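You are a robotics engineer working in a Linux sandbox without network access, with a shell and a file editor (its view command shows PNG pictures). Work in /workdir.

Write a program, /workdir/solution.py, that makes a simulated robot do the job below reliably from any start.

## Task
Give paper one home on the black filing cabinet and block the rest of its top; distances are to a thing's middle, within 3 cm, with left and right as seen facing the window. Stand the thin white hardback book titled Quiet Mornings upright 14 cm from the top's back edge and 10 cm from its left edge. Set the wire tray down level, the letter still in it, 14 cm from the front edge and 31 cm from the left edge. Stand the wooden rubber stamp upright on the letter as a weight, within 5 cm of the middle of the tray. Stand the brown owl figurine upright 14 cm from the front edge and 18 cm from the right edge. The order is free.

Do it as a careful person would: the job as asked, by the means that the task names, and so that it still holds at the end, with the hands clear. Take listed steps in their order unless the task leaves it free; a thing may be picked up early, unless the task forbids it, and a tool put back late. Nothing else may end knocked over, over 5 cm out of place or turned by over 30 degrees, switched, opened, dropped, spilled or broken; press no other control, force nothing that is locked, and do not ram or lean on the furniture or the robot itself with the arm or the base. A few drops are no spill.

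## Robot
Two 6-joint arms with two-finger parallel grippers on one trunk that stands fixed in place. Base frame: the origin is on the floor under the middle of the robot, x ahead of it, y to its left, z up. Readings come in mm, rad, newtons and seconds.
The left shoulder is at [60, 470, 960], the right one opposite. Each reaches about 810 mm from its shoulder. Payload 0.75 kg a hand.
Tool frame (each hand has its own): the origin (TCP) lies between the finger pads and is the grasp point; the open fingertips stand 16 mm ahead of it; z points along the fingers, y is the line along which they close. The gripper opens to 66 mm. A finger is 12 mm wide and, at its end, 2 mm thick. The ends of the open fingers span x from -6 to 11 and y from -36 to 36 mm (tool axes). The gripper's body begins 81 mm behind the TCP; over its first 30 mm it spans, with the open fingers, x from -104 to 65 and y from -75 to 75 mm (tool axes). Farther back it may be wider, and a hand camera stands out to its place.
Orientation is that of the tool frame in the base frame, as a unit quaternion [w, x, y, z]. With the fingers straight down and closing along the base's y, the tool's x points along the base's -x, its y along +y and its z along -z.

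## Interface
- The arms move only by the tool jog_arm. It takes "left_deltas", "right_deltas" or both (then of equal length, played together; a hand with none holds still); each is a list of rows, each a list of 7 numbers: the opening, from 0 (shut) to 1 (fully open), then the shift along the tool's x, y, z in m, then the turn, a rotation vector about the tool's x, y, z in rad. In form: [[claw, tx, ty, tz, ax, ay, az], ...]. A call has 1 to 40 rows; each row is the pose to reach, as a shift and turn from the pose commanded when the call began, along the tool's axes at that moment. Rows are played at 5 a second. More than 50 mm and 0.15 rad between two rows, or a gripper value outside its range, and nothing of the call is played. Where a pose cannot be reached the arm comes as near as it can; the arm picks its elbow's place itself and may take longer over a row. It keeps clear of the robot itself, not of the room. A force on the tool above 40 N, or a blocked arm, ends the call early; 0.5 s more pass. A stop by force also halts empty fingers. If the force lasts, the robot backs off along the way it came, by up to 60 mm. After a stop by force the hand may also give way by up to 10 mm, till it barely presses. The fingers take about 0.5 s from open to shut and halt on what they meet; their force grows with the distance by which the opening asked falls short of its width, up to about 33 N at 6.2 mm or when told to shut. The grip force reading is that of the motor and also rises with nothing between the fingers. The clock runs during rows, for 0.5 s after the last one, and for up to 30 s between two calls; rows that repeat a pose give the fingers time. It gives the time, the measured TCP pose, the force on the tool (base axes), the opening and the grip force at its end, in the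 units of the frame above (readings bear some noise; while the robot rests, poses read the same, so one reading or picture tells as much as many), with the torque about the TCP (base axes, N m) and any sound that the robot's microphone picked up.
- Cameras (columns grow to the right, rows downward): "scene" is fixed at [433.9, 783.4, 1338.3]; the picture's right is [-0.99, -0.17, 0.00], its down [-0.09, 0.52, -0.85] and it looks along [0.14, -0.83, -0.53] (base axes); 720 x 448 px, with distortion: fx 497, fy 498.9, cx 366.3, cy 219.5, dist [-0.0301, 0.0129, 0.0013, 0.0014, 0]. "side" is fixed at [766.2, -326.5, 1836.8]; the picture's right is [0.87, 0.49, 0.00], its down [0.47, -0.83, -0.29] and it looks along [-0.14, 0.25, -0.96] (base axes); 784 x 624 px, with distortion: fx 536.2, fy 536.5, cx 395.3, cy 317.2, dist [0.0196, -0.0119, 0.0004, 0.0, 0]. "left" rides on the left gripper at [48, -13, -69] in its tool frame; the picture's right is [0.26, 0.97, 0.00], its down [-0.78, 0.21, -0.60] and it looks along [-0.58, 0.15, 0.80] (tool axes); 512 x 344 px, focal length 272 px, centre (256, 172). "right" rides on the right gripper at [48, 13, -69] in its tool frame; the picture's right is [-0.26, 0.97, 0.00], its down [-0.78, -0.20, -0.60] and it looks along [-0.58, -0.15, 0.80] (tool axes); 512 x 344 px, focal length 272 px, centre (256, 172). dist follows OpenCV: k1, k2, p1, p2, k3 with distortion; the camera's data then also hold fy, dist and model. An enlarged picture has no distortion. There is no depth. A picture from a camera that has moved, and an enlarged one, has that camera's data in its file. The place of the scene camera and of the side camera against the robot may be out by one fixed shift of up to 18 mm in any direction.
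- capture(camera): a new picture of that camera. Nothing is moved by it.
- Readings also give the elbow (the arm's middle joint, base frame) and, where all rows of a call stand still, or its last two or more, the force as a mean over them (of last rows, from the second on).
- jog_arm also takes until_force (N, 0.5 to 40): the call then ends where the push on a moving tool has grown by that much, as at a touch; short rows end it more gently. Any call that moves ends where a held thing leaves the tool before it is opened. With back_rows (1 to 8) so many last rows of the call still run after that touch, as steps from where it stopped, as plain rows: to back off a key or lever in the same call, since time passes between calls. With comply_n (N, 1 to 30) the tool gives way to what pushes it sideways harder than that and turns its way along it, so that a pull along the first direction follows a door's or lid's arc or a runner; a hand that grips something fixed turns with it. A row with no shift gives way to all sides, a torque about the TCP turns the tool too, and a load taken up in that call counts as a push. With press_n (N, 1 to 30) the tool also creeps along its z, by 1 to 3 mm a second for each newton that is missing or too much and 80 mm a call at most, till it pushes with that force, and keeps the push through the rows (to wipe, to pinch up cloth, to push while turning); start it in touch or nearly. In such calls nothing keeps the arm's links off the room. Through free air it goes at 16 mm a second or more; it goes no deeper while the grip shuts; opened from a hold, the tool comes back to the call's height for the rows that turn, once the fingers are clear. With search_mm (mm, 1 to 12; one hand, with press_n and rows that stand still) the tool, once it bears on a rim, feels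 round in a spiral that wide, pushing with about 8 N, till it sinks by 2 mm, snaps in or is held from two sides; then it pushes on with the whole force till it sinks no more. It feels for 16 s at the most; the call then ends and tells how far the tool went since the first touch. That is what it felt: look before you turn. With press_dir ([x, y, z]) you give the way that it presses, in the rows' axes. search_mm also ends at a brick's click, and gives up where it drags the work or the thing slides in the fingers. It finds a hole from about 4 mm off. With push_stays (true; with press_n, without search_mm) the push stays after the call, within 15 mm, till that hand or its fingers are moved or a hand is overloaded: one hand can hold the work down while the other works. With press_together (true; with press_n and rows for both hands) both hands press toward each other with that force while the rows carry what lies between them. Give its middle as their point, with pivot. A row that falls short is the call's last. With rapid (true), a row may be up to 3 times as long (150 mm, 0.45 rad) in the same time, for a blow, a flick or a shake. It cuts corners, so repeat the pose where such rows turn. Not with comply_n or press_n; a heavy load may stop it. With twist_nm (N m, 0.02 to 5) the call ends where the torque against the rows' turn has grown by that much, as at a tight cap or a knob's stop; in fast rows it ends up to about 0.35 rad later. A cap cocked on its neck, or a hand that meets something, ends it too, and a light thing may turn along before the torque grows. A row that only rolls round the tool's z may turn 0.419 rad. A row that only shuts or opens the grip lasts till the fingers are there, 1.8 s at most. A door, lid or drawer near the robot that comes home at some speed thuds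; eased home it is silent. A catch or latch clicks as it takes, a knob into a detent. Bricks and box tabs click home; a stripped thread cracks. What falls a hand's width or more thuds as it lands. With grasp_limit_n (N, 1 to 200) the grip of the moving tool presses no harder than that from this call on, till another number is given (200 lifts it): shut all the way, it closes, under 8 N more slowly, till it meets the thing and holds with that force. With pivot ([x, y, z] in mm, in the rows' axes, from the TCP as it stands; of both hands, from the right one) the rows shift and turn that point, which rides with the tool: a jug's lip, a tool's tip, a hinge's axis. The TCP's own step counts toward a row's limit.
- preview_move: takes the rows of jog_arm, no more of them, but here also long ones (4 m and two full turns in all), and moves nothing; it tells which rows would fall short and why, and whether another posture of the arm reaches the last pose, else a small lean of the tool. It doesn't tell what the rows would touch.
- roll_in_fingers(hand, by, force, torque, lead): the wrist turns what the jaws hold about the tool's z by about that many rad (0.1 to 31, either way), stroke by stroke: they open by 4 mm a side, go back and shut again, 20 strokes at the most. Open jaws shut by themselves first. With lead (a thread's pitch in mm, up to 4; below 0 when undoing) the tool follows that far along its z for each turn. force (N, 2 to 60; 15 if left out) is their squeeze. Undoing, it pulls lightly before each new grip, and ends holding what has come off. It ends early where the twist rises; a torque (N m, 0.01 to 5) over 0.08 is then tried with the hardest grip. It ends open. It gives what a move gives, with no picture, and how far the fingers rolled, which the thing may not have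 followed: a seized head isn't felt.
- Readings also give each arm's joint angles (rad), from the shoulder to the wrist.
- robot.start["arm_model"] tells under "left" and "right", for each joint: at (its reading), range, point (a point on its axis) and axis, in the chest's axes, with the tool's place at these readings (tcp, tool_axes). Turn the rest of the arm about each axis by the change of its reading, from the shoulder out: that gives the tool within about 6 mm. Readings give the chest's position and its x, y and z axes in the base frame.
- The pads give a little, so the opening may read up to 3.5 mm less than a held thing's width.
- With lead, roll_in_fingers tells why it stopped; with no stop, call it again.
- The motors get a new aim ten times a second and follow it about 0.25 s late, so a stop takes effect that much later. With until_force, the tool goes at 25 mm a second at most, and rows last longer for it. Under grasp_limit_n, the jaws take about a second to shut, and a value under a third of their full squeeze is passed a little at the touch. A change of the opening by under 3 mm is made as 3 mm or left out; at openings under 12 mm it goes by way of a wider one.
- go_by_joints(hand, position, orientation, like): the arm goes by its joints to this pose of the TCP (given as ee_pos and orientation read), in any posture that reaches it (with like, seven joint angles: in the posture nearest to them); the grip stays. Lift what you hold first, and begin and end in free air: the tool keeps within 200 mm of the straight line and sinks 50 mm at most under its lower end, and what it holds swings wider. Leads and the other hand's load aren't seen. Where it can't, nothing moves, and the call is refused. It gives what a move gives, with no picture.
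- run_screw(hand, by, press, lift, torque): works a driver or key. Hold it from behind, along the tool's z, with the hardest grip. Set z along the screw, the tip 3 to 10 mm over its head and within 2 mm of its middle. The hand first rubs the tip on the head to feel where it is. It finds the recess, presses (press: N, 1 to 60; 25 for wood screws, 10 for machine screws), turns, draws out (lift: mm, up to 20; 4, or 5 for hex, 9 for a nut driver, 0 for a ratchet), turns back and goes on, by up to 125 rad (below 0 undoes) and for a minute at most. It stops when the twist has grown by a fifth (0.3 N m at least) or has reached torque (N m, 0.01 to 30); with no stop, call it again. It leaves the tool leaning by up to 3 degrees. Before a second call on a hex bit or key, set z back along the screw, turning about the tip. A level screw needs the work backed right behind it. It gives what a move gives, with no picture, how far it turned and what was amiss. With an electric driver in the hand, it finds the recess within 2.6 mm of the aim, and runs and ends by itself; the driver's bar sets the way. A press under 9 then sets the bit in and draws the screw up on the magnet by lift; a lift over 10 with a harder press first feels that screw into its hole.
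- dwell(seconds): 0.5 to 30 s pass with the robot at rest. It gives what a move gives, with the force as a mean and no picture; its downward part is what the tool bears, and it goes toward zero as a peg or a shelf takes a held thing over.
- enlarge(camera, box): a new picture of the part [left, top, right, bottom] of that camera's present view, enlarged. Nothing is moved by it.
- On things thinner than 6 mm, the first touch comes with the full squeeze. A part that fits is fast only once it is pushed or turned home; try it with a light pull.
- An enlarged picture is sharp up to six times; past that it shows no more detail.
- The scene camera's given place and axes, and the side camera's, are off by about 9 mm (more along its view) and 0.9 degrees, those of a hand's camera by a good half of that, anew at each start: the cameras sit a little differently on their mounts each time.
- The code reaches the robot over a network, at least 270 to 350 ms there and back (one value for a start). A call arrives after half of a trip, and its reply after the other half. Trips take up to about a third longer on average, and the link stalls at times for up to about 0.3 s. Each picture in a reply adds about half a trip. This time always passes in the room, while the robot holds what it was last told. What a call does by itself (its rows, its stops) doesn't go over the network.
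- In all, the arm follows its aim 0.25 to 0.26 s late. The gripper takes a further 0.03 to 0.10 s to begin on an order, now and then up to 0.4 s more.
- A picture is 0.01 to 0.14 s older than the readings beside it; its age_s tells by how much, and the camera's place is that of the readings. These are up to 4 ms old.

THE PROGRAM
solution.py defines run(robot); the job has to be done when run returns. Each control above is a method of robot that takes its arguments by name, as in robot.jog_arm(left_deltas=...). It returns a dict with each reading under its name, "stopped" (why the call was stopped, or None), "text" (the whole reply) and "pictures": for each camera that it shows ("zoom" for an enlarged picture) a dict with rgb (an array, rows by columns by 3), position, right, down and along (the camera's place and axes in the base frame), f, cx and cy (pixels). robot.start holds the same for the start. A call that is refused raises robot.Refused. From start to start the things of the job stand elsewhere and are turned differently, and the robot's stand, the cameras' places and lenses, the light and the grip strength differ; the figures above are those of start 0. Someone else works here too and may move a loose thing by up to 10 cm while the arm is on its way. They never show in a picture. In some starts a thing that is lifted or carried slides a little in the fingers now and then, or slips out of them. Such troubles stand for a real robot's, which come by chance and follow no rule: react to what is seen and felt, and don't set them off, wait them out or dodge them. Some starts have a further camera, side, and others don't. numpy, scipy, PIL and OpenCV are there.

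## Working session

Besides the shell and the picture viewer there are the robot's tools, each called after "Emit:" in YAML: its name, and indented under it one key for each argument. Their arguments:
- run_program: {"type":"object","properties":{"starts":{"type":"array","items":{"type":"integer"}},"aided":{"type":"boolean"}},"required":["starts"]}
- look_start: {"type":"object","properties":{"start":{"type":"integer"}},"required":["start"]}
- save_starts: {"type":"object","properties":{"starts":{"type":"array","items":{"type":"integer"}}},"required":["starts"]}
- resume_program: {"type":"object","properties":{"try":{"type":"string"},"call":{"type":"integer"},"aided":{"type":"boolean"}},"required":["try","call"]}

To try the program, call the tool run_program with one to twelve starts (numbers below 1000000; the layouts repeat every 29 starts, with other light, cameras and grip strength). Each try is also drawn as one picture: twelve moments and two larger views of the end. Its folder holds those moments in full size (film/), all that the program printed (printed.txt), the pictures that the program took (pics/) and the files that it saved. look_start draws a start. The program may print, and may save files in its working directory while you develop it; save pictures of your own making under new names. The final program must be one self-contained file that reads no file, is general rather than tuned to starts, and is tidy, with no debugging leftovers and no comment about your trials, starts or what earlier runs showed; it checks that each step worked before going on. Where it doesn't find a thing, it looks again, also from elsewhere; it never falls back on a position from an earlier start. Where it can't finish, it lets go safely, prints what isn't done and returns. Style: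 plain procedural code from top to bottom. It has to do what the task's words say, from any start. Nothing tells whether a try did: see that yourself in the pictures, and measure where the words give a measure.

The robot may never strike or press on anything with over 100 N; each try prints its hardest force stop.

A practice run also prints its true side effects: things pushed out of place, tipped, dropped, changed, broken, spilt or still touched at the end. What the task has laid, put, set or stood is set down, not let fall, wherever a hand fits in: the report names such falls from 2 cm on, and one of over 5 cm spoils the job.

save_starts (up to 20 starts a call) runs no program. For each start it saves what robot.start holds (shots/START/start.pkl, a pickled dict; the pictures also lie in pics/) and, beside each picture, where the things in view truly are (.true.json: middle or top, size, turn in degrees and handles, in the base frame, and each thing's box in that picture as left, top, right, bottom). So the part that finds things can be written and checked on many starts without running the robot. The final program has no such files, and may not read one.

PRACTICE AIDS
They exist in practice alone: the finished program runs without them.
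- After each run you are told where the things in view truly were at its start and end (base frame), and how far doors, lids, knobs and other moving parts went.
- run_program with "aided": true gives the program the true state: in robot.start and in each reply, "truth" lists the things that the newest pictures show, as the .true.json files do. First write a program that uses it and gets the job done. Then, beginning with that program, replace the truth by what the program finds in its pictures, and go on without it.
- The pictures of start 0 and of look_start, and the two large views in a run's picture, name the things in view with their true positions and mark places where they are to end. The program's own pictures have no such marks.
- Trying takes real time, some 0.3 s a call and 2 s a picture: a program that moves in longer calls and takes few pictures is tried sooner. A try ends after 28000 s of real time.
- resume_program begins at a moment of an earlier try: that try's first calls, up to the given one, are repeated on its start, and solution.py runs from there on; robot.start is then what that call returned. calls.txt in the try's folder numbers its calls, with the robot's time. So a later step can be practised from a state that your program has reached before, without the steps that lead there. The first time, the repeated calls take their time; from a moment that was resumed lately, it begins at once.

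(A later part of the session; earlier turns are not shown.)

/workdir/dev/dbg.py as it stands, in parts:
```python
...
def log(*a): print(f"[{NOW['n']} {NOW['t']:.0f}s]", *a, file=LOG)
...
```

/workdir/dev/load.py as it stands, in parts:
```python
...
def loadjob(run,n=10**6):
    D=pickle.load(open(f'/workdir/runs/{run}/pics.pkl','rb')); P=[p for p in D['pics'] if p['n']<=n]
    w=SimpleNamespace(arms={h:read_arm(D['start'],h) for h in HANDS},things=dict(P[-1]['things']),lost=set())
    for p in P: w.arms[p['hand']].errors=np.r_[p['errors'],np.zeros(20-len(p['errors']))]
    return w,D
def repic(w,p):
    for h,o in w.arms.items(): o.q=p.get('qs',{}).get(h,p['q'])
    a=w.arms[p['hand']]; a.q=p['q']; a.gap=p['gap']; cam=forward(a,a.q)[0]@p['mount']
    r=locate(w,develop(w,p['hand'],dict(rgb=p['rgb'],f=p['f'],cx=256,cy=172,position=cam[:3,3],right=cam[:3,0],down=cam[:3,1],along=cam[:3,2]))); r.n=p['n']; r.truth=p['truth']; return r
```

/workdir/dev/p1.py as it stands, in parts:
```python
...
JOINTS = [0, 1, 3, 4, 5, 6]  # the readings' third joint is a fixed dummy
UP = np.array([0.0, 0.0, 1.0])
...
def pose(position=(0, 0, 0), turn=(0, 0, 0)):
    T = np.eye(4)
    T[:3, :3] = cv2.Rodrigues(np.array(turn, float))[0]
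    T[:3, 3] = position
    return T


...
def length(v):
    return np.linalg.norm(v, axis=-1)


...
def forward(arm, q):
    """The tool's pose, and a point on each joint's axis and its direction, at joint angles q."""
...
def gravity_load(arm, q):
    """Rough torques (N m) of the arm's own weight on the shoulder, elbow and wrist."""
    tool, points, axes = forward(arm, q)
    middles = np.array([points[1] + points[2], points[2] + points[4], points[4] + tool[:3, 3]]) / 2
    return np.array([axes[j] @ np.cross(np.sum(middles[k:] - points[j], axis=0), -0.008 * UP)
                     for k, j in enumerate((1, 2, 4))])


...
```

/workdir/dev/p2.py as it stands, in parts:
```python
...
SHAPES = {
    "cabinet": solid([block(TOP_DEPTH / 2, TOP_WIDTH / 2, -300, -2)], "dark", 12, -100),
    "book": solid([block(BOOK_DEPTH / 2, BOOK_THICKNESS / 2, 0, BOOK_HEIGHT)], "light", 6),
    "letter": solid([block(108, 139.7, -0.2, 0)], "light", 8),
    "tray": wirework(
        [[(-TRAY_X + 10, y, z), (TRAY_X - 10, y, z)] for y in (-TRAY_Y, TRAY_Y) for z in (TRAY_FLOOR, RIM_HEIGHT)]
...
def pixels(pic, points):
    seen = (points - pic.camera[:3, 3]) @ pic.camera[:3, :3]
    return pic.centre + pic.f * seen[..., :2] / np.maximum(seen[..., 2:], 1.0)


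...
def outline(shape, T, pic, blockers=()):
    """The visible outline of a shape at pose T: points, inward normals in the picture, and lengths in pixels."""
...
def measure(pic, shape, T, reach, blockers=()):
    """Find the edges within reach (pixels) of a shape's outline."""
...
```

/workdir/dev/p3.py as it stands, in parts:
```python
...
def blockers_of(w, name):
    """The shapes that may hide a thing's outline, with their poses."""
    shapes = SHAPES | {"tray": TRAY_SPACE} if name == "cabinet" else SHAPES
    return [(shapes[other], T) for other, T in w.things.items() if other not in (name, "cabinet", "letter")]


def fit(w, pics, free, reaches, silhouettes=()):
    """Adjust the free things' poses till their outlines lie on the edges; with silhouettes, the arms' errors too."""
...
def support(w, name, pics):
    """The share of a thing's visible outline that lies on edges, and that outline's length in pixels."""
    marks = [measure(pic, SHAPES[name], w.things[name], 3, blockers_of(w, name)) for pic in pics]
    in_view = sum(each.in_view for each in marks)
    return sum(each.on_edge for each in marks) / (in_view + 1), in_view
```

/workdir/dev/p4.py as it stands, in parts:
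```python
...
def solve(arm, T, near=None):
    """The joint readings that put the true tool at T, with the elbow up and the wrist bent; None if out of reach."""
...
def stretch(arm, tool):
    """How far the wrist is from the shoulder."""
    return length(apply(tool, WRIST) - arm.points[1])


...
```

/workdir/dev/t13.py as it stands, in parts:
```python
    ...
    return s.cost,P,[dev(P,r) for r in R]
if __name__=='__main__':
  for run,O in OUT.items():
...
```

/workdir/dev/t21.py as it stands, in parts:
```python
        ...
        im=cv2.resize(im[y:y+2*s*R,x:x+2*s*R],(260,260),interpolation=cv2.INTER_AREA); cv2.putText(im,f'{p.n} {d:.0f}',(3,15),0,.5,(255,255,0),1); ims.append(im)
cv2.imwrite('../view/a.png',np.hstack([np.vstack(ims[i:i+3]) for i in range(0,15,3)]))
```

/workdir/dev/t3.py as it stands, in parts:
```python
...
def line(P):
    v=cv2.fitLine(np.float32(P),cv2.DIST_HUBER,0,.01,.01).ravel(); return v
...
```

Emit:
run_program:
  starts: [0,3,12,13]
  aided: true

```text
start 0: the program ran to its end; ended at 653 s after 276 calls; force stops 13, the hardest at 40 N; side effects: none; picture: runs/016_start0/film.png
truly, at the start (base frame, mm): hardback book middle [733.0, 129.0, 903.0], turned -90.0 degrees; filing cabinet top top [640.0, -45.0, 780.0], turned -90.0 degrees; wire letter tray middle [530.0, -272.0, 818.0], turned -89.0 degrees; rubber stamp middle [505.0, 204.0, 819.0], turned -36.0 degrees; wire letter tray top [530.0, -271.0, 784.0], turned -89.0 degrees; owl figurine middle [720.0, -368.0, 831.0], turned -86.0 degrees; letter middle [527.0, -271.0, 784.0], its own corners [[421.0, -413.0, 784.0], [637.0, -409.0, 784.0], [632.0, -130.0, 785.0], [417.0, -134.0, 784.0]], 100% lying open
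truly, at the end (base frame, mm): hardback book middle [755.0, 249.0, 903.0], turned -73.0 degrees; filing cabinet top top [640.0, -45.0, 780.0], turned -90.0 degrees; wire letter tray middle [527.0, 38.0, 818.0], turned -90.0 degrees; rubber stamp middle [527.0, 37.0, 823.0], turned -48.0 degrees; wire letter tray top [527.0, 39.0, 784.0], turned -90.0 degrees; owl figurine middle [525.0, -259.0, 831.0], turned -72.0 degrees
truly, parts that move: sixth blind slat turns from 0 (shut) to 85 (open) degrees: 0 at the start, 0 to 0 on the way, 0 at the end; fifth blind slat turns from 0 (shut) to 85 (open) degrees: 0 at the start, 0 to 0 on the way, 0 at the end; seventh blind slat turns from 0 (shut) to 85 (open) degrees: 0 at the start, 0 to 0 on the way, 0 at the end; fourth blind slat turns from 0 (shut) to 85 (open) degrees: 0 at the start, 0 to 0 on the way, 0 at the end; eighth blind slat turns from 0 (shut) to 85 (open) degrees: 0 at the start, 0 to 0 on the way, 0 at the end; upper file drawer slides from 0 (shut) to 360 (open) mm: 0 at the start, 0 to 0 on the way, 0 at the end; third blind slat turns from 0 (shut) to 85 (open) degrees: 0 at the start, 0 to 0 on the way, 0 at the end; second blind slat turns from 0 (shut) to 85 (open) degrees: 0 at the start, 0 to 0 on the way, 0 at the end
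The book: an arm was stopped in row 7 (left hand): the force on the tool passed its limit at 40 N (the readings are from after the stop); the commanded pose is now the measured one
not done: [] set()

start 3: the program ran to its end; ended at 716 s after 290 calls; force stops 0; side effects: none; picture: runs/016_start3/film.png
truly, at the start (base frame, mm): hardback book middle [683.0, 179.0, 903.0], turned -90.0 degrees; filing cabinet top top [590.0, 5.0, 780.0], turned -90.0 degrees; wire letter tray middle [429.0, -252.0, 818.0], turned -89.0 degrees; rubber stamp middle [569.0, 338.0, 819.0], turned 130.0 degrees; wire letter tray top [429.0, -251.0, 784.0], turned -89.0 degrees; owl figurine middle [783.0, -222.0, 831.0], turned 69.0 degrees; letter middle [426.0, -251.0, 784.0], its own corners [[320.0, -392.0, 784.0], [536.0, -389.0, 784.0], [532.0, -110.0, 785.0], [316.0, -113.0, 784.0]], 100% lying open
truly, at the end (base frame, mm): hardback book middle [708.0, 299.0, 903.0], turned -72.0 degrees; filing cabinet top top [590.0, 5.0, 780.0], turned -90.0 degrees; wire letter tray middle [477.0, 91.0, 818.0], turned -90.0 degrees; rubber stamp middle [477.0, 92.0, 823.0], turned 147.0 degrees; wire letter tray top [477.0, 91.0, 784.0], turned -90.0 degrees; owl figurine middle [783.0, -222.0, 831.0], turned 69.0 degrees
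truly, parts that move: seventh blind slat turns from 0 (shut) to 85 (open) degrees: 0 at the start, 0 to 0 on the way, 0 at the end; eighth blind slat turns from 0 (shut) to 85 (open) degrees: 0 at the start, 0 to 0 on the way, 0 at the end; sixth blind slat turns from 0 (shut) to 85 (open) degrees: 0 at the start, 0 to 0 on the way, 0 at the end; ninth blind slat turns from 0 (shut) to 85 (open) degrees: 0 at the start, 0 to 0 on the way, 0 at the end; fifth blind slat turns from 0 (shut) to 85 (open) degrees: 0 at the start, 0 to 0 on the way, 0 at the end; fourth blind slat turns from 0 (shut) to 85 (open) degrees: 0 at the start, 0 to 0 on the way, 0 at the end; third blind slat turns from 0 (shut) to 85 (open) degrees: 0 at the start, 0 to 0 on the way, 0 at the end; second blind slat turns from 0 (shut) to 85 (open) degrees: 0 at the start, 0 to 0 on the way, 0 at the end
The tray: an arm was stopped in row 6 (left hand): the held thing left the tool; the commanded pose is now the measured one
The owl: it was not where it seemed to be
The owl: it was not where it seemed to be
not done: ['owl'] set()

start 12: the program ran to its end; ended at 647 s after 291 calls; force stops 17, the hardest at 40 N; side effects: none; picture: runs/016_start12/film.png
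truly, at the start (base frame, mm): hardback book middle [683.0, 79.0, 903.0], turned -90.0 degrees; filing cabinet top top [590.0, -95.0, 780.0], turned -90.0 degrees; wire letter tray middle [445.0, -245.0, 818.0], turned -89.0 degrees; rubber stamp middle [514.0, 162.0, 819.0], turned 92.0 degrees; wire letter tray top [445.0, -244.0, 784.0], turned -89.0 degrees; owl figurine middle [791.0, -320.0, 831.0], turned -15.0 degrees; mouse wheel middle [400.0, 612.0, 803.0], turned to 0.0 degrees (shut 0.0, open 360.0); computer mouse middle [377.0, 619.0, 796.0], turned -106.0 degrees; mouse mat middle [343.0, 642.0, 784.0], turned -90.0 degrees; pad plus key middle [363.0, 830.0, 795.0], slid to -0.0 (shut 0.0, open 1.0); pad minus key middle [384.0, 830.0, 795.0], slid to -0.0 (shut 0.0, open 1.0); drinking glass middle [546.0, 696.0, 840.0], turned -90.0 degrees; pad star key middle [405.0, 831.0, 795.0], slid to -0.0 (shut 0.0, open 1.0); pad slash key middle [427.0, 832.0, 795.0], slid to -0.0 (shut 0.0, open 1.0); pad equals key middle [362.0, 849.0, 795.0], slid to -0.0 (shut 0.0, open 1.0); pad three key middle [383.0, 850.0, 795.0], slid to -0.0 (shut 0.0, open 1.0)
truly, at the end (base frame, mm): hardback book middle [710.0, 196.0, 903.0], turned -70.0 degrees; filing cabinet top top [590.0, -95.0, 780.0], turned -90.0 degrees; wire letter tray middle [478.0, -7.0, 818.0], turned -90.0 degrees; rubber stamp middle [480.0, -4.0, 823.0], turned 75.0 degrees; wire letter tray top [477.0, -6.0, 784.0], turned -90.0 degrees; owl figurine middle [477.0, -307.0, 831.0], turned -4.0 degrees
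truly, parts that move: mouse wheel turns from 0 (shut) to 360 (open) degrees: 0 at the start, 0 to 0 on the way, 0 at the end; pad plus key slides from 0 (shut) to 1 (open) mm: -0 at the start, -0 to -0 on the way, -0 at the end; pad minus key slides from 0 (shut) to 1 (open) mm: -0 at the start, -0 to -0 on the way, -0 at the end; pad star key slides from 0 (shut) to 1 (open) mm: -0 at the start, -0 to -0 on the way, -0 at the end; pad slash key slides from 0 (shut) to 1 (open) mm: -0 at the start, -0 to -0 on the way, -0 at the end; pad equals key slides from 0 (shut) to 1 (open) mm: -0 at the start, -0 to -0 on the way, -0 at the end; pad three key slides from 0 (shut) to 1 (open) mm: -0 at the start, -0 to -0 on the way, -0 at the end; eighth blind slat turns from 0 (shut) to 85 (open) degrees: 0 at the start, 0 to 0 on the way, 0 at the end
The book: an arm was stopped in row 8 (left hand): the force on the tool passed its limit at 40 N (the readings are from after the stop); the commanded pose is now the measured one
not done: [] set()

start 13: the program ran to its end; ended at 894 s after 348 calls; force stops 4, the hardest at 40 N; side effects: none; picture: runs/016_start13/film.png
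truly, at the start (base frame, mm): hardback book middle [733.0, 179.0, 903.0], turned -90.0 degrees; filing cabinet top top [640.0, 5.0, 780.0], turned -90.0 degrees; wire letter tray middle [528.0, -261.0, 818.0], turned -89.0 degrees; rubber stamp middle [438.0, 308.0, 819.0], turned -126.0 degrees; wire letter tray top [528.0, -260.0, 784.0], turned -89.0 degrees; owl figurine middle [779.0, -221.0, 831.0], turned -8.0 degrees; letter middle [525.0, -260.0, 784.0], its own corners [[419.0, -401.0, 784.0], [635.0, -398.0, 784.0], [631.0, -119.0, 785.0], [415.0, -122.0, 784.0]], 100% lying open
truly, at the end (base frame, mm): hardback book middle [754.0, 301.0, 903.0], turned -73.0 degrees; filing cabinet top top [640.0, 5.0, 780.0], turned -90.0 degrees; wire letter tray middle [529.0, 88.0, 818.0], turned -90.0 degrees; rubber stamp middle [529.0, 89.0, 823.0], turned -112.0 degrees; wire letter tray top [528.0, 88.0, 784.0], turned -90.0 degrees; owl figurine middle [779.0, -221.0, 831.0], turned -8.0 degrees
truly, parts that move: sixth blind slat turns from 0 (shut) to 85 (open) degrees: 0 at the start, 0 to 0 on the way, 0 at the end; fifth blind slat turns from 0 (shut) to 85 (open) degrees: 0 at the start, 0 to 0 on the way, 0 at the end; seventh blind slat turns from 0 (shut) to 85 (open) degrees: 0 at the start, 0 to 0 on the way, 0 at the end; fourth blind slat turns from 0 (shut) to 85 (open) degrees: 0 at the start, 0 to 0 on the way, 0 at the end; eighth blind slat turns from 0 (shut) to 85 (open) degrees: 0 at the start, 0 to 0 on the way, 0 at the end; upper file drawer slides from 0 (shut) to 360 (open) mm: 0 at the start, 0 to 0 on the way, 0 at the end; third blind slat turns from 0 (shut) to 85 (open) degrees: 0 at the start, 0 to 0 on the way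, 0 at the end; second blind slat turns from 0 (shut) to 85 (open) degrees: 0 at the start, 0 to 0 on the way, 0 at the end
The owl: it was not where it seemed to be
The owl: it was not where it seemed to be
The owl: it was not where it seemed to be
not done: ['owl'] set()
```

```bash
cd /workdir/runs; cat > ../dev/lg.sh <<'E'
grep -v "follow True.* 200 \|cal True\| rest \| off " /workdir/runs/$1/log.txt | sed 's/(the readings.*//; s/the force on the tool passed its limit at//; s/STOPPED stopped in//; s/  */ /g; s/\[ /[/g'
E
sh ../dev/lg.sh 016_start0 | sed -n '/plan book/,/plan tray/p' | cut -c1-170
```

```text
[57 131s] plan book [759.1 249. 780. ] {'left': [0.98, 0.0, -0.2]}
[60 155s] follow True book 0 [736.7 129.4 780. ] -1.5 0.95 319 @60 [733 129 903] yaw -90.0 z [780 1026] tilt 0
[61 158s] glide [1.3 -0.2 -0.2]
[62 163s] glide [-2. 0.4 -4.9]
[63 165s] glide [1.4 -0.1 1.7]
[65 167s] at book l [703.5 129.7 953.4] gap 66.1 F [9 -6 0] @65 [733 129 903] yaw -90.0 z [780 1026] tilt 0
[66 170s] shut book l [703.5 129.6 953.4] gap 21.8 F [1 0 0] @66 [733 128 903] yaw -90.0 z [780 1026] tilt 1
[68 174s] row 7 (left hand): 40 N 
[70 178s] row 8 (left hand): 40 N 
[72 182s] row 8 (left hand): 40 N 
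[74 186s] row 7 (left hand): 40 N 
[76 190s] row 7 (left hand): 40 N 
[78 194s] glide [0.6 -0.8 4.3]
[79 196s] glide [0.3 -0. 5.7]
[80 198s] glide [0.4 0.8 5.2]
[81 198s] down book l [704.2 129.8 952.2] gap 21.8 F [-3 3 9] @81 [734 127 903] yaw -92.0 z [780 1026] tilt 0
[84 203s] open book l [703.8 129.5 946.6] gap 65.5 F [0 0 2] @84 [734 128 903] yaw -92.0 z [780 1026] tilt 0
[85 209s] glide [-0.6 0.8 -9.1]
[95 232s] plan book [759.1 249. 780. ] {'left': [0.98, -0.03, -0.2]}
[98 255s] follow True book 0 [737.3 128.3 780. ] -2.4 0.96 320 @98 [734 128 903] yaw -92.0 z [780 1026] tilt 0
[99 258s] glide [0. -0.3 1. ]
[100 264s] glide [-0.3 -0.3 -5.6]
[101 266s] glide [0.4 0.7 4.2]
[102 268s] glide [0.5 -0.8 4.8]
[103 270s] glide [0.1 -0.3 -7.5]
[104 272s] glide [0.3 2.6 1. ]
[106 274s] at book l [702.1 130.9 952.4] gap 65.5 F [-4 3 -1] @106 [734 128 903] yaw -92.0 z [780 1026] tilt 0
[107 277s] shut book l [701.8 129.9 951.3] gap 21.8 F [1 0 0] @107 [734 128 903] yaw -92.0 z [780 1026] tilt 0
[109 281s] row 8 (left hand): 40 N 
[111 285s] row 8 (left hand): 40 N 
[113 290s] row 8 (left hand): 40 N 
[115 294s] glide [0.4 -0.2 -14.4]
[116 294s] way book l [701.4 130.4 952.9] gap 21.8 F [23 -17 -17] @116 [733 127 905] yaw -92.0 z [782 1029] tilt 1
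[117 296s] row 4 (left hand): 40 N 
[119 300s] glide [0.5 -0.4 -10.8]
[120 300s] way book l [701.7 130. 956.5] gap 21.8 F [21 -14 -18] @120 [734 127 909] yaw -92.0 z [785 1033] tilt 1
[121 302s] row 5 (left hand): 40 N 
[123 306s] glide [0.3 0.1 -10. ]
[124 306s] way book l [701.7 130.3 957.3] gap 21.8 F [17 -12 -17] @124 [734 127 910] yaw -92.0 z [786 1034] tilt 1
[125 309s] row 6 (left hand): 40 N 
[127 313s] glide [0.2 -1.6 -7.2]
[128 313s] way book l [707.3 149.3 960.3] gap 21.8 F [12 -8 -16] @128 [740 148 913] yaw -89.0 z [789 1037] tilt 1
[129 316s] glide [-0.1 0.3 -7.8]
[130 316s] way book l [707. 151.2 959.7] gap 21.8 F [20 -13 -18] @130 [739 150 913] yaw -88.0 z [789 1037] tilt 1
[131 319s] glide [-0.5 0.6 -5.9]
[132 319s] way book l [706.8 151.5 961.5] gap 21.8 F [18 -11 -20] @132 [739 151 914] yaw -88.0 z [790 1037] tilt 1
[133 321s] row 3 (left hand): 40 N 
[135 326s] glide [0.4 -0.9 -2.5]
[136 326s] way book l [712.6 171.5 965. ] gap 21.8 F [30 -20 -14] @136 [745 172 917] yaw -85.0 z [792 1042] tilt 1
[137 329s] glide [-0.1 1.5 -5.2]
[138 329s] way book l [716.1 196.1 962.2] gap 21.8 F [9 -4 -15] @138 [747 199 914] yaw -80.0 z [791 1037] tilt 0
[139 331s] row 4 (left hand): 40 N 
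[141 336s] glide [0.2 -0.2 -1. ]
[142 336s] way book l [720. 216.9 966.3] gap 21.8 F [14 -9 -12] @142 [752 222 919] yaw -77.0 z [795 1044] tilt 1
[143 339s] glide [-0.5 0.3 -0.9]
[144 339s] way book l [722.1 240.5 966.2] gap 21.8 F [2 -1 -14] @144 [753 248 920] yaw -73.0 z [796 1044] tilt 1
[145 342s] glide [0.5 -0.4 4.4]
[146 344s] glide [-0.3 1. -6.6]
[147 346s] glide [0.3 -0.3 5.7]
[148 348s] glide [0.7 -0.6 6.4]
[149 348s] down book l [723.3 240.3 952.1] gap 21.8 F [-4 2 4] @149 [754 249 903] yaw -73.0 z [780 1027] tilt 0
[152 354s] open book l [722.9 240.5 949.6] gap 65.9 F [-2 1 1] @152 [755 249 903] yaw -73.0 z [780 1026] tilt 0
[153 359s] glide [-1. -0.5 -3.7]
[163 382s] plan tray [528.7 39.5 780. ] {'left': [0.49, -0.56, -0.67], 'right': [0.0, 0.0, -1.0]}
```

```bash
cd /workdir/runs; sh ../dev/lg.sh 016_start12 | sed -n '/plan book/,/plan tray/p' | grep -v glide| cut -c1-170
```

```text
[59 133s] plan book [714.8 199.1 780. ] {'left': [0.98, -0.0, -0.2]}
[62 155s] follow True book 0 [691.4 78.1 780. ] -2.3 0.92 333 @62 [683 79 903] yaw -90.0 z [780 1026] tilt 0
[68 168s] at book l [655.3 78.7 949.5] gap 66.0 F [10 -11 -2] @68 [683 79 903] yaw -90.0 z [780 1026] tilt 0
[69 171s] shut book l [655.6 79.4 950.5] gap 21.9 F [3 -2 0] @69 [683 78 903] yaw -90.0 z [780 1026] tilt 0
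[72 175s] way book l [654.8 79.7 948.9] gap 21.8 F [19 -17 -19] @72 [682 78 903] yaw -91.0 z [780 1026] tilt 1
[73 178s] row 5 (left hand): 40 N 
[75 181s] row 7 (left hand): 40 N 
[77 185s] row 7 (left hand): 40 N 
[79 189s] row 7 (left hand): 40 N 
[81 193s] row 8 (left hand): 40 N 
[85 198s] down book l [655.3 79.1 949.4] gap 21.8 F [-2 0 6] @85 [683 77 903] yaw -92.0 z [780 1026] tilt 0
[88 204s] open book l [655.1 79.5 947.2] gap 65.6 F [-4 3 4] @88 [683 77 903] yaw -92.0 z [780 1026] tilt 0
[99 232s] plan book [714.8 199.1 780. ] {'left': [0.98, -0.03, -0.2]}
[102 253s] follow True book 0 [691.4 76.4 780. ] -4.3 0.92 333 @102 [683 77 903] yaw -92.0 z [780 1026] tilt 0
[107 265s] at book l [666.4 77.9 948.8] gap 65.6 F [-7 7 -1] @107 [683 77 903] yaw -92.0 z [780 1026] tilt 0
[108 268s] shut book l [666.7 77.5 950.2] gap 21.9 F [-7 6 0] @108 [683 75 903] yaw -92.0 z [780 1026] tilt 1
[110 271s] row 6 (left hand): 40 N 
[113 275s] way book l [666.5 77.9 949. ] gap 21.8 F [16 -15 -20] @113 [682 75 904] yaw -94.0 z [780 1027] tilt 1
[114 278s] row 8 (left hand): 40 N 
[117 282s] way book l [666.6 77.8 953.4] gap 21.8 F [25 -22 -18] @117 [683 75 906] yaw -94.0 z [783 1029] tilt 0
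[119 285s] way book l [666.4 78. 953.2] gap 21.8 F [20 -16 -21] @119 [682 76 905] yaw -93.0 z [781 1029] tilt 0
[121 289s] way book l [671.2 100.9 951. ] gap 21.8 F [-2 2 -6] @121 [687 100 904] yaw -89.0 z [780 1027] tilt 0
[123 292s] way book l [672.7 100.4 952.9] gap 21.8 F [9 -10 -9] @123 [689 99 906] yaw -89.0 z [783 1030] tilt 0
[125 295s] way book l [671.1 99.5 952.1] gap 21.8 F [15 -10 -14] @125 [687 99 905] yaw -89.0 z [782 1029] tilt 1
[126 297s] row 7 (left hand): 40 N 
[129 302s] way book l [675.8 122.1 955.5] gap 21.8 F [10 -8 -16] @129 [692 123 909] yaw -84.0 z [785 1033] tilt 1
[130 305s] row 7 (left hand): 40 N 
[132 309s] row 7 (left hand): 40 N 
[134 313s] row 7 (left hand): 40 N 
[136 316s] row 6 (left hand): 40 N 
[139 321s] way book l [677. 120.7 960.6] gap 21.8 F [5 -3 -16] @139 [694 122 916] yaw -85.0 z [791 1040] tilt 1
[141 324s] way book l [680.5 145.1 962. ] gap 21.8 F [20 -16 -17] @141 [697 149 917] yaw -79.0 z [792 1041] tilt 1
[142 326s] row 5 (left hand): 40 N 
[144 331s] row 9 (left hand): 40 N 
[147 334s] way book l [683.6 168.1 965.1] gap 21.8 F [-4 4 -11] @147 [700 173 918] yaw -75.0 z [794 1043] tilt 1
[149 338s] way book l [692.2 188.7 965.1] gap 21.8 F [-25 18 0] @149 [708 196 917] yaw -70.0 z [793 1042] tilt 1
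[155 349s] down book l [694. 191.5 950.1] gap 21.8 F [-4 5 6] @155 [710 198 903] yaw -70.0 z [780 1027] tilt 1
[158 354s] open book l [692.3 189.7 948. ] gap 65.6 F [-2 3 1] @158 [710 196 903] yaw -70.0 z [780 1026] tilt 0
[169 381s] plan tray [483.4 -9.4 780. ] {'left': [0.48, -0.34, -0.81], 'right': [0.0, 0.0, -1.0]}
```

```bash
cd /workdir/dev; cat > t25.py <<'E'
from load import *
w,D=loadjob(sys.argv[1]); h=sys.argv[4] if len(sys.argv)>4 else 'left'; a=w.arms[h]; qp=None
for j in D['jogs']:
    if int(sys.argv[2])<=j['n']<=int(sys.argv[3]):
        r=j[h]; q=np.array(r['joint angles'])[JOINTS]; T,P,A=forward(a,q); F=np.array(r['wrist_force']); M=np.array(r['torque'])
        tau=np.sum(A*(np.cross((T[:3,3]-P)/1000,F)+M),axis=1); rows=j['a'].get(h+'_deltas'); d=np.zeros(6)
        if rows:
            x=np.array(rows[-1]); Tn=T@pose(x[1:4]*1000,x[4:]); sl=np.hstack([np.cross(A,T[:3,3]-P),A]).T
            d=np.linalg.solve(sl,np.r_[T[:3,:3]@x[1:4]*1000,T[:3,:3]@x[4:]])
        print(j['n'],'S' if j['st'] else ' ',len(rows or []),'dq',np.int32(((q-qp) if qp is not None else q*0)[1:3]*1000),'daim',np.int32(d[1:3]*1000),'tau',tau[:3].round(1),'F',np.int32(F),f'{length(F):.0f}','g',gravity_load(a,q)[:2].round(1),f'z {T[2,3]:.0f} st {stretch(a,T):.0f}')
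        qp=q
E
python t25.py 016_start0 104 150
```

```text
104   7 dq [0 0] daim [-60   5] tau [3.  4.7 0.4] F [ 13 -11  -6] 19 g [9.5 4. ] z 949 st 557
105   4 dq [-1  0] daim [22  1] tau [-1.   1.   1.4] F [-4  3 -1] 6 g [9.5 4. ] z 951 st 557
107   6 dq [0 0] daim [0 0] tau [-0.5  0.3  0.1] F [1 0 0] 1 g [9.5 4. ] z 950 st 557
108   4 dq [0 0] daim [-20  -7] tau [-1.1  3.7  4.1] F [-10   7  -4] 13 g [9.5 4. ] z 950 st 557
109 S 8 dq [-2  0] daim [-59   3] tau [-0.  -0.1  0.6] F [-4  2  0] 5 g [9.5 4. ] z 949 st 557
110   4 dq [0 0] daim [-20  -7] tau [-0.7  3.2  2.8] F [-4  3 -4] 7 g [9.5 4. ] z 949 st 557
111 S 8 dq [-2 -2] daim [-57   3] tau [-0.3 -0.1  0.6] F [-4  2  0] 5 g [9.5 4. ] z 949 st 557
112   4 dq [0 0] daim [-20  -7] tau [0.1 4.4 2.4] F [ 2 -1 -6] 7 g [9.5 4. ] z 949 st 557
113 S 8 dq [-2  0] daim [-58  13] tau [-0.2  0.4  1. ] F [-4  2  0] 5 g [9.5 4. ] z 950 st 557
114   4 dq [0 0] daim [-20  -7] tau [-0.2  3.5  2.9] F [-4  2 -4] 7 g [9.5 4. ] z 950 st 557
115   8 dq [0 0] daim [-55  10] tau [ 3.4 12.1  3.4] F [ 23 -17 -17] 34 g [9.5 4. ] z 951 st 557
117 S 8 dq [-1  2] daim [-21   1] tau [-1.1  0.   1.5] F [-8  5  0] 10 g [9.5 4. ] z 951 st 557
118   4 dq [ 0 -4] daim [-20  -8] tau [-2.1  3.8  4.6] F [-11   9  -5] 16 g [9.5 4. ] z 951 st 557
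119   8 dq [-2  0] daim [-54  14] tau [ 2.7 13.3  4.7] F [ 21 -14 -18] 32 g [9.5 4. ] z 955 st 557
121 S 7 dq [0 0] daim [-17   0] tau [-0.3  0.3  1.2] F [-5  3  0] 6 g [9.5 4. ] z 954 st 557
122   4 dq [0 0] daim [-20  -7] tau [-1.6  4.4  4.5] F [-9  7 -5] 14 g [9.5 4. ] z 953 st 557
123   7 dq [-2 -2] daim [-49   5] tau [ 2.2 12.3  4.7] F [ 17 -12 -17] 28 g [9.5 4. ] z 956 st 558
125 S 10 dq [-2  0] daim [-17   7] tau [-0.3  0.7  0.5] F [0 0 0] 1 g [9.5 4. ] z 957 st 558
126   4 dq [0 0] daim [-20  -8] tau [-2.1  4.7  4.9] F [-10   8  -6] 15 g [9.5 4. ] z 957 st 558
127   8 dq [0 0] daim [-46   8] tau [ 1.9 11.5  5. ] F [ 12  -8 -16] 22 g [9.5 4. ] z 958 st 558
129   7 dq [-1 -1] daim [-12   0] tau [ 3.  13.2  4.7] F [ 20 -13 -18] 31 g [9.5 4. ] z 957 st 558
131   7 dq [-4  0] daim [-10   0] tau [ 2.  14.5  6. ] F [ 18 -11 -20] 30 g [9.5 4. ] z 959 st 558
133 S 10 dq [0 0] daim [-8  4] tau [0.4 0.4 0. ] F [ 1 -1  0] 2 g [9.5 4. ] z 959 st 558
134   4 dq [ 0 -2] daim [-20  -8] tau [-1.6  5.1  5.4] F [-12   8  -7] 17 g [9.5 4. ] z 959 st 558
135   10 dq [-2  5] daim [-43  19] tau [ 4.6 10.2  1.2] F [ 30 -20 -14] 39 g [9.4 4. ] z 962 st 557
137   10 dq [-1  0] daim [-9  8] tau [ 1.1 11.   5.3] F [  9  -4 -15] 19 g [9.4 4. ] z 959 st 557
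139 S 10 dq [-2  2] daim [-6  4] tau [-1.7  0.1  1.4] F [-7  5  0] 9 g [9.4 4. ] z 960 st 557
140   4 dq [2 0] daim [-19  -8] tau [-1.8  5.2  4.7] F [-8  6 -7] 13 g [9.4 4. ] z 958 st 557
141   10 dq [-2 -2] daim [-41   8] tau [3.1 9.  3.1] F [ 14  -9 -12] 22 g [9.4 4. ] z 963 st 557
143   10 dq [-2 -2] daim [-6  8] tau [0.8 9.7 5.5] F [  2  -1 -14] 14 g [9.3 3.9] z 963 st 558
145   6 dq [5 4] daim [63 17] tau [ 0.9 -0.2 -0.5] F [ 1 -2  0] 3 g [9.3 3.9] z 961 st 557
146   6 dq [16  4] daim [8 8] tau [-1.2  0.4  1.5] F [-7  4  0] 9 g [9.4 3.9] z 948 st 557
147   6 dq [2 2] daim [9 5] tau [ 0.9 -1.1 -0.9] F [ 1 -1  1] 3 g [9.4 3.9] z 948 st 556
148   6 dq [3 0] daim [9 2] tau [-0.5 -2.6 -0.7] F [-4  2  4] 7 g [9.4 3.9] z 949 st 556
150   4 dq [2 0] daim [-11   0] tau [-2.3 -1.   0.6] F [-6  5  1] 9 g [9.4 3.9] z 947 st 556
```

```bash
cd /workdir/runs; sh ../dev/lg.sh 016_start3 | sed -n '/plan tray/,/plan stamp/p' | grep -v glide| sed 's/ F \[[^]]*\]//g' | cut -c1-190; echo; grep "owl" 016_start3/log.txt | tail -7| cut -c1-150;  grep "owl" 016_start13/log.txt | tail -4| cut -c1-150;  sh ../dev/lg.sh 016_start12 | sed -n '/plan owl/,$p' | sed 's/ F \[[^]]*\]//g' | cut -c1-190
```

```text
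[108 248s] plan tray [476.9 95. 780. ] {'left': [0.4, -0.35, -0.85], 'right': [0.0, 0.0, -1.0]}
[112 262s] follow True tray 0 [433.1 -246.4 780. ] 1.2 0.88 1036 @112 [429 -252 818] yaw -89.0 z [779 858] tilt 0
[118 272s] at tray l [436.2 -71.7 864.4] gap 65.9 r [442.5 -418.2 860.7] gap 65.9 @118 [429 -252 818] yaw -89.0 z [779 858] tilt 0
[119 276s] shut tray l [437.7 -70.9 865.1] gap 3.5 r [443.1 -419.3 860.7] gap 3.5 @119 [430 -252 819] yaw -89.0 z [779 858] tilt 0
[123 280s] way tray l [437.1 -70. 880.1] gap 3.5 r [442.1 -419.4 876.4] gap 3.5 @123 [428 -251 834] yaw -89.0 z [794 874] tilt 0
[126 287s] way tray l [453.8 42.1 879.8] gap 3.5 r [456.6 -306.6 875.9] gap 3.5 @126 [444 -138 833] yaw -89.0 z [790 876] tilt 2
[129 293s] way tray l [470.2 153.6 881.7] gap 3.5 r [471.4 -192.9 874.9] gap 3.5 @129 [461 -25 832] yaw -89.0 z [791 873] tilt 0
[132 300s] way tray l [486.9 267.4 879.7] gap 3.5 r [484.3 -78.2 875.5] gap 3.5 @132 [477 90 831] yaw -90.0 z [787 875] tilt 2
[140 318s] row 6 (left hand): the held thing left the tool; the commanded pose is now the measured one
[143 323s] open tray l [488.2 269. 834.2] gap 65.9 r [485.5 -76.5 831.7] gap 65.9 @143 [477 91 818] yaw -90.0 z [779 858] tilt 0
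[154 347s] plan stamp [478.9 96.6 784.5] {'left': [0.39, -0.13, -0.91]}

[253 612s] plan owl [ 479.4 -205.   780. ] {'right': [0.94, 0.18, -0.3]}
[257 632s] follow False owl 0 [ 789.8 -214.3  780. ] 0.4 0.37 448 @257 [ 783 -222  831] yaw 69.0 z [780 882] tilt 0
[267 656s] follow True owl 200 [ 789.9 -214.1  780. ] 0.4 0.92 612 @267 [ 783 -222  831] yaw 69.0 z [780 882] tilt 0
[267 656s] plan owl [ 479.4 -205.   780. ] {'right': [0.94, 0.18, -0.3]}
[271 675s] follow False owl 0 [ 789.9 -214.1  780. ] 0.4 0.30 557 @271 [ 783 -222  831] yaw 69.0 z [780 882] tilt 0
[281 699s] follow True owl 200 [ 789.9 -213.8  780. ] 0.4 0.92 620 @281 [ 783 -222  831] yaw 69.0 z [780 882] tilt 0
[290 715s] follow True owl 200 [ 789.8 -213.8  780. ] 0.4 0.92 606 @290 [ 783 -222  831] yaw 69.0 z [780 882] tilt 0
[325 832s] plan owl [ 529.9 -207.3  780. ] {'right': [0.94, 0.18, -0.3]}
[329 852s] follow False owl 0 [ 785.5 -216.2  780. ] 0.4 0.61 389 @329 [ 779 -221  831] yaw -8.0 z [780 882] tilt 0
[339 877s] follow True owl 200 [ 785.6 -216.2  780. ] 0.4 0.92 654 @339 [ 779 -221  831] yaw -8.0 z [780 882] tilt 0
[348 893s] follow True owl 200 [ 785.5 -216.3  780. ] 0.4 0.91 655 @348 [ 779 -221  831] yaw -8.0 z [780 882] tilt 0
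[242 545s] plan owl [481.4 -309.4 780. ] {'right': [0.85, -0.09, -0.52]}
[245 556s] follow True owl 0 [799.5 -322.9 780. ] -0.3 0.67 499 @245 [791 -320 831] yaw -15.0 z [780 882] tilt 0
[246 559s] glide [1.1 -0.1 1.1]
[247 563s] glide [0.5 0.2 -2.8]
[249 564s] at owl r [792.4 -321.8 848.8] gap 66.0 @249 [791 -320 831] yaw -15.0 z [780 882] tilt 0
[250 567s] shut owl r [793.2 -321.4 850.3] gap 53.6 @250 [792 -318 831] yaw -14.0 z [780 882] tilt 0
[252 571s] glide [-2.5 -1.1 -15. ]
[253 571s] way owl r [790.8 -322.5 851.3] gap 53.6 @253 [789 -318 833] yaw -14.0 z [781 884] tilt 1
[254 573s] row 4 (right hand): 40 N 
[256 578s] glide [-0.4 -0.6 -10.8]
[257 578s] way owl r [792.9 -322. 855.5] gap 53.6 @257 [791 -318 837] yaw -14.0 z [786 888] tilt 0
[258 579s] row 4 (right hand): 40 N 
[260 583s] glide [-1.5 0.1 -11.2]
[261 583s] way owl r [792. -321.2 855.1] gap 53.6 @261 [790 -317 837] yaw -13.0 z [786 888] tilt 0
[262 585s] row 4 (right hand): 40 N 
[264 592s] glide [-2.2 0.7 -11.8]
[265 592s] way owl r [684.8 -316.6 854.5] gap 53.6 @265 [683 -314 837] yaw -10.0 z [786 889] tilt 1
[266 594s] glide [-1.5 -0.9 -1.7]
[267 594s] way owl r [685.5 -318.1 864.6] gap 53.6 @267 [684 -315 847] yaw -10.0 z [795 898] tilt 1
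[268 600s] glide [2.6 -0.6 3.4]
[269 600s] way owl r [583.6 -313.7 869.7] gap 53.6 @269 [582 -312 853] yaw -7.0 z [801 905] tilt 2
[270 605s] glide [-1. -0.6 3.4]
[271 605s] way owl r [473.9 -309.6 869.7] gap 53.6 @271 [472 -309 853] yaw -4.0 z [801 905] tilt 2
[272 608s] glide [-0.9 -0.5 -0.5]
[273 610s] glide [0.1 -0.2 -0.3]
[274 612s] glide [-0.2 0.4 -0.7]
[275 614s] glide [0.7 0.4 2.9]
[276 616s] glide [1.8 -0.1 5.2]
[277 618s] glide [3. 1.7 6.7]
[278 618s] down owl r [478.5 -307.8 847. ] gap 53.6 @278 [476 -307 831] yaw -4.0 z [780 882] tilt 0
[281 624s] open owl r [479.1 -307.4 847. ] gap 65.6 @281 [477 -307 831] yaw -4.0 z [780 882] tilt 0
[282 629s] glide [-0.4 -1.8 -7.4]
```

```bash
cd /workdir/dev; cat > t26.py <<'E'
from load import *
def marksim(w,p,n,reach=3,T=None):
    im=np.uint8(255*(p.rgb[...,::-1]/255.)**.7).copy(); T=w.things[n] if T is None else T
    P,N,S=outline(SHAPES[n],T,p,blockers_of(w,n))
    for u in pixels(p,P): 
        if abs(u).max()<3000: cv2.circle(im,tuple(np.int32(u*16).tolist()),14,(0,255,0),-1,cv2.LINE_AA,4)
    for u in measure(p,SHAPES[n],T,reach,blockers_of(w,n)).spots: cv2.circle(im,tuple(np.int32(u*16).tolist()),14,(0,0,255),-1,cv2.LINE_AA,4)
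    cv2.putText(im,f"{p.n} {p.hand}",(5,20),0,.7,(0,255,255),2)
    return im
if __name__=='__main__':
  ims=[]; name=sys.argv[1]
  for a in sys.argv[2:]:
    run,n=a.split(':'); w,D=loadjob(run,int(n)); p=repic(w,[p for p in D['pics'] if p['n']==int(n)][0])
    fit(w,[p],[name],(16,12,8,6,4,3,2)); print(a,support(w,name,[p]),w.things[name][:3,3],p.shake*[1e3,1e3,1e3,1,1,1]); ims.append(marksim(w,p,name))
  while len(ims)%3: ims.append(ims[0]*0)
  cv2.imwrite('../view/a.png',np.vstack([np.hstack(ims[i:i+3]) for i in range(0,len(ims),3)]))
E
python t26.py owl 016_start3:271 016_start13:329 016_start12:245 016_start12:249 016_start12:244 016_start0:$(grep "follow True owl 0" ../runs/016_start0/log.txt | sed 's/^\[\([0-9]*\).*/\1/')
```

```text
016_start3:271 (np.float64(0.9900482862244899), np.float64(99.48520511722099)) [ 792.14 -219.98  780.  ] [-2.35  2.1   1.45 -0.25 -0.97  0.56]
016_start13:329 (np.float64(0.9535353754136832), np.float64(99.54242174985428)) [ 787.6  -223.52  780.  ] [-1.52  1.29  0.79 -0.42 -0.38  0.47]
016_start12:245 (np.float64(0.9893431865014587), np.float64(92.83668017995005)) [ 800.13 -328.94  780.  ] [-2.68 -0.39  0.29 -2.47 -2.38  0.79]
016_start12:249 (np.float64(0.5529126340340861), np.float64(496.76109071194884)) [ 798.64 -322.84  780.  ] [ 1.    0.75 -0.69  0.98 -0.33  3.07]Traceback (most recent call last):
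  File "/workdir/dev/t26.py", line 13, in <module>
    run,n=a.split(':'); w,D=loadjob(run,int(n)); p=repic(w,[p for p in D['pics'] if p['n']==int(n)][0])
                                                           ~~~~~~~~~~~~~~~~~~~~~~~~~~~~~~~~~~~~~~~~^^^
IndexError: list index out of range
```

View /workdir/view/a.png

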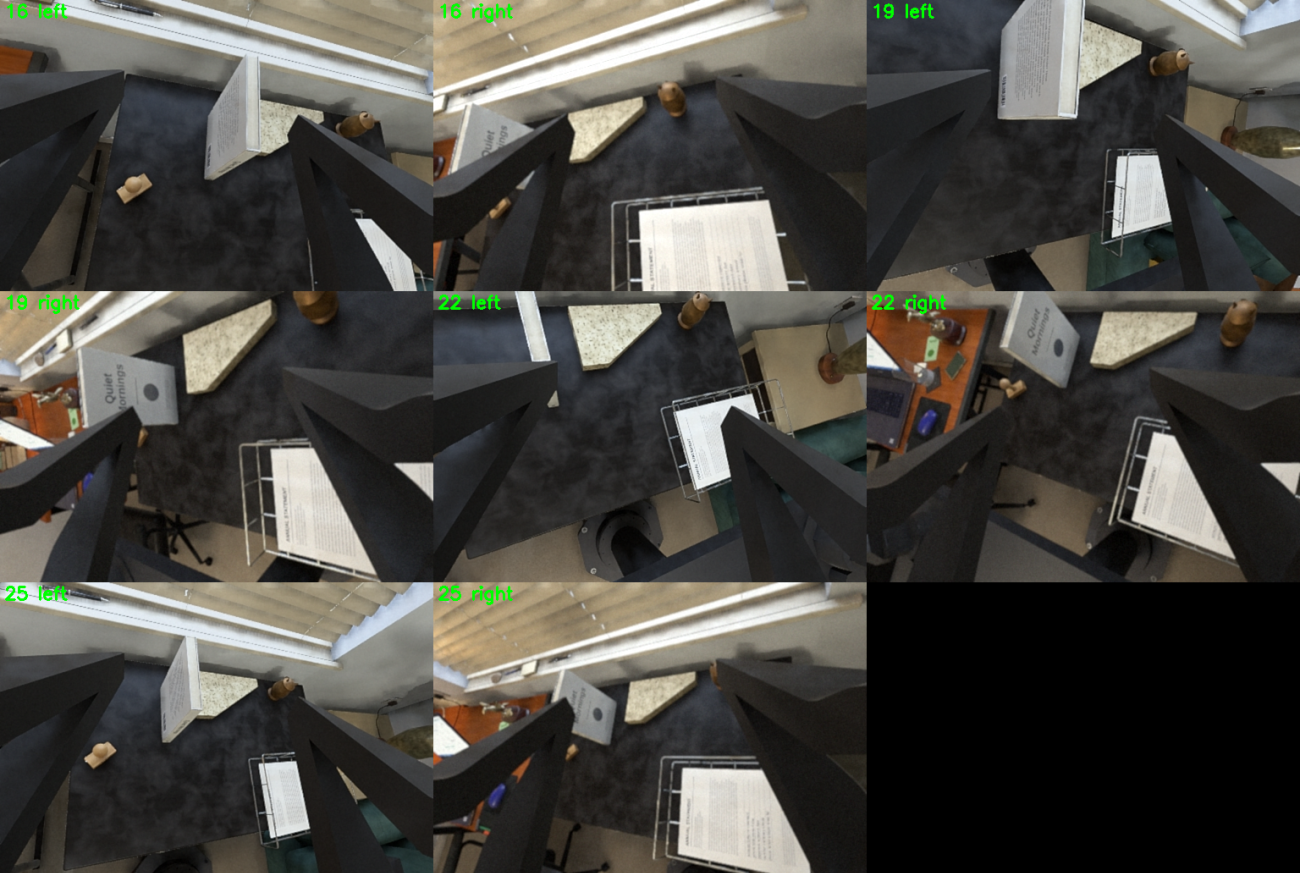

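```bash
cd /workdir/dev; sed -i "s/if p\['n'\]==int(n)\]\[0\])/if p['n']==int(n)][-1])/" t26.py
python t26.py owl 016_start3:271 016_start13:329 016_start12:245 016_start12:249 016_start12:271 016_start0:$(grep "follow True owl 0" ../runs/016_start0/log.txt | sed 's/^\[\([0-9]*\).*/\1/')
```

```text
016_start3:271 (np.float64(0.3282355155470572), np.float64(441.3632688400343)) [ 797.51 -215.    780.  ] [-0.18  2.67  1.48  2.55  0.19 -0.18]
016_start13:329 (np.float64(0.5259639746235024), np.float64(287.42663111455226)) [ 788.04 -216.25  780.  ] [ 1.15 -2.77 -1.88 -2.01 -0.6  -0.25]
016_start12:245 (np.float64(0.6200705286272605), np.float64(404.9125693951088)) [ 799.61 -322.69  780.  ] [ 0.33  2.58  0.32  1.69 -0.2   1.35]
016_start12:249 (np.float64(0.5529126340340861), np.float64(496.76109071194884)) [ 798.64 -322.84  780.  ] [ 1.    0.75 -0.69  0.98 -0.33  3.07]
016_start12:271 (np.float64(0.1305237428421303), np.float64(291.37656221969223)) [ 574.14 -306.54  780.  ] [-0.43  1.21  4.36  0.01 -1.05  1.94]
016_start0:244 (np.float64(0.7473279305317602), np.float64(393.6569695657888)) [ 723.31 -369.8   780.  ] [-0.99 -1.18  0.19 -2.99  1.02  1.48]
```

View /workdir/view/a.png

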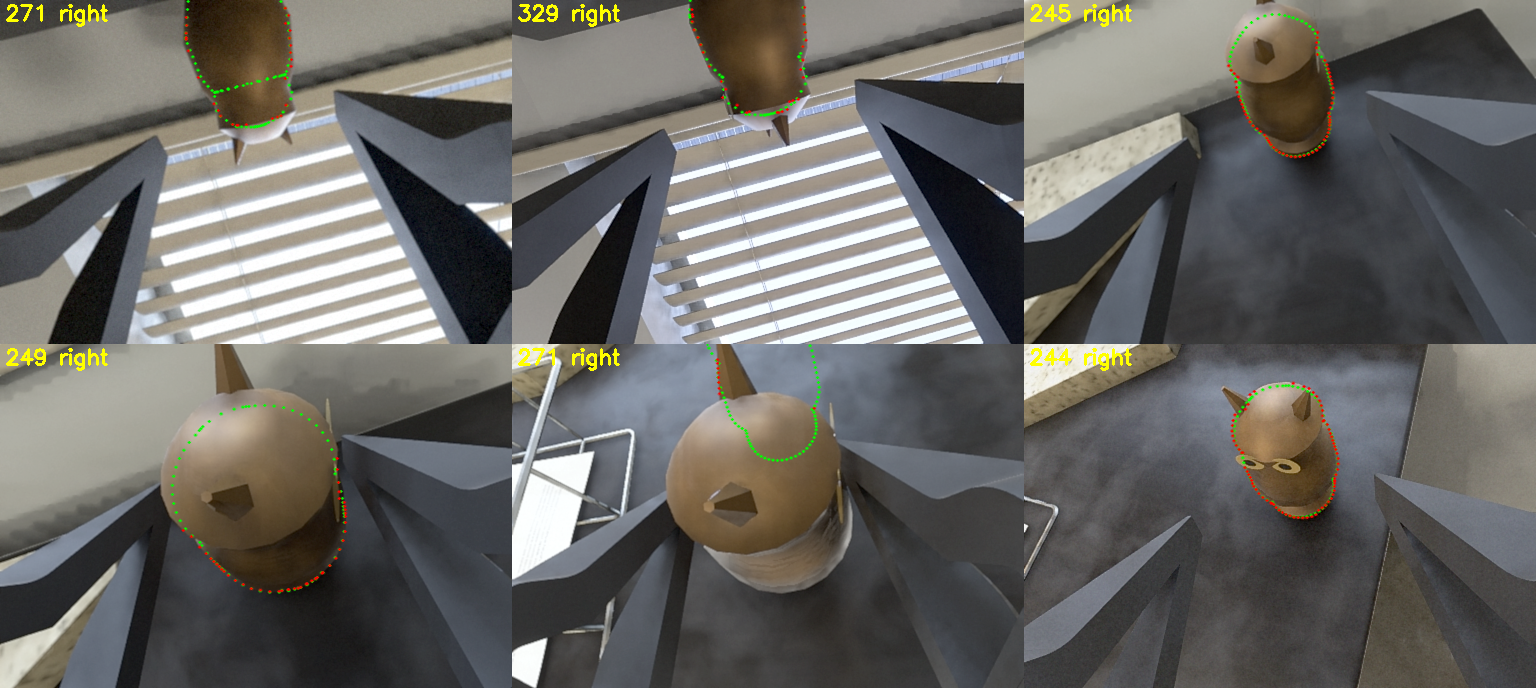

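```bash
cd /workdir/dev; cat > t27.py <<'E'
from load import *
ims=[]
for a in ['016_start3:271','016_start13:329','014_start12:213','014_start12:92','014_start13:93']:
    run,n=a.split(':'); w,D=loadjob(run,int(n)); c=[p for p in D['pics'] if p['n']==int(n)]
    if not c: continue
    p=repic(w,c[-1]); O=w.things['owl'][:3,3]; d=(O-p.camera[:3,3])*[1,1,0]; print(a,length(d),p.camera[2,3]-780); d/=length(d); s=np.cross(d,UP)
    r,z=np.meshgrid(np.arange(-45,45,.25),np.arange(115,-15,-.25)); P=O+r[...,None]*s+z[...,None]*UP
    im=cv2.remap(np.uint8(255*(p.rgb[...,::-1]/255.)**.7),np.float32(pixels(p,P)),None,cv2.INTER_CUBIC)
    for k in range(0,111,10): cv2.line(im,(0,(115-k)*4),(25,(115-k)*4),(0,255,0)); cv2.putText(im,str(k),(27,(115-k)*4+4),0,.4,(0,255,0))
    for k in range(-40,41,10): cv2.line(im,((k+45)*4,0),((k+45)*4,15),(0,255,0))
    for rr,zz in [(26, 0), (26, 7), (19.5, 10), (30, 36), (27.5, 59), (22.5, 68), (24.3, 81), (15, 91), (5, 94)]:
        for sg in(-1,1): cv2.circle(im,(int((45+sg*rr)*4),int((115-zz)*4)),2,(0,0,255),-1)
    ims.append(im)
cv2.imwrite('../view/a.png',np.hstack(ims))
E
python t27.py
```

```text
016_start3:271 167.68293864837088 71.74474138446988
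016_start13:329 162.49553511915238 74.35399860297105
014_start12:213 166.67057152984643 103.73918553382396
014_start12:92 389.06462770174403 219.8868310022125
```

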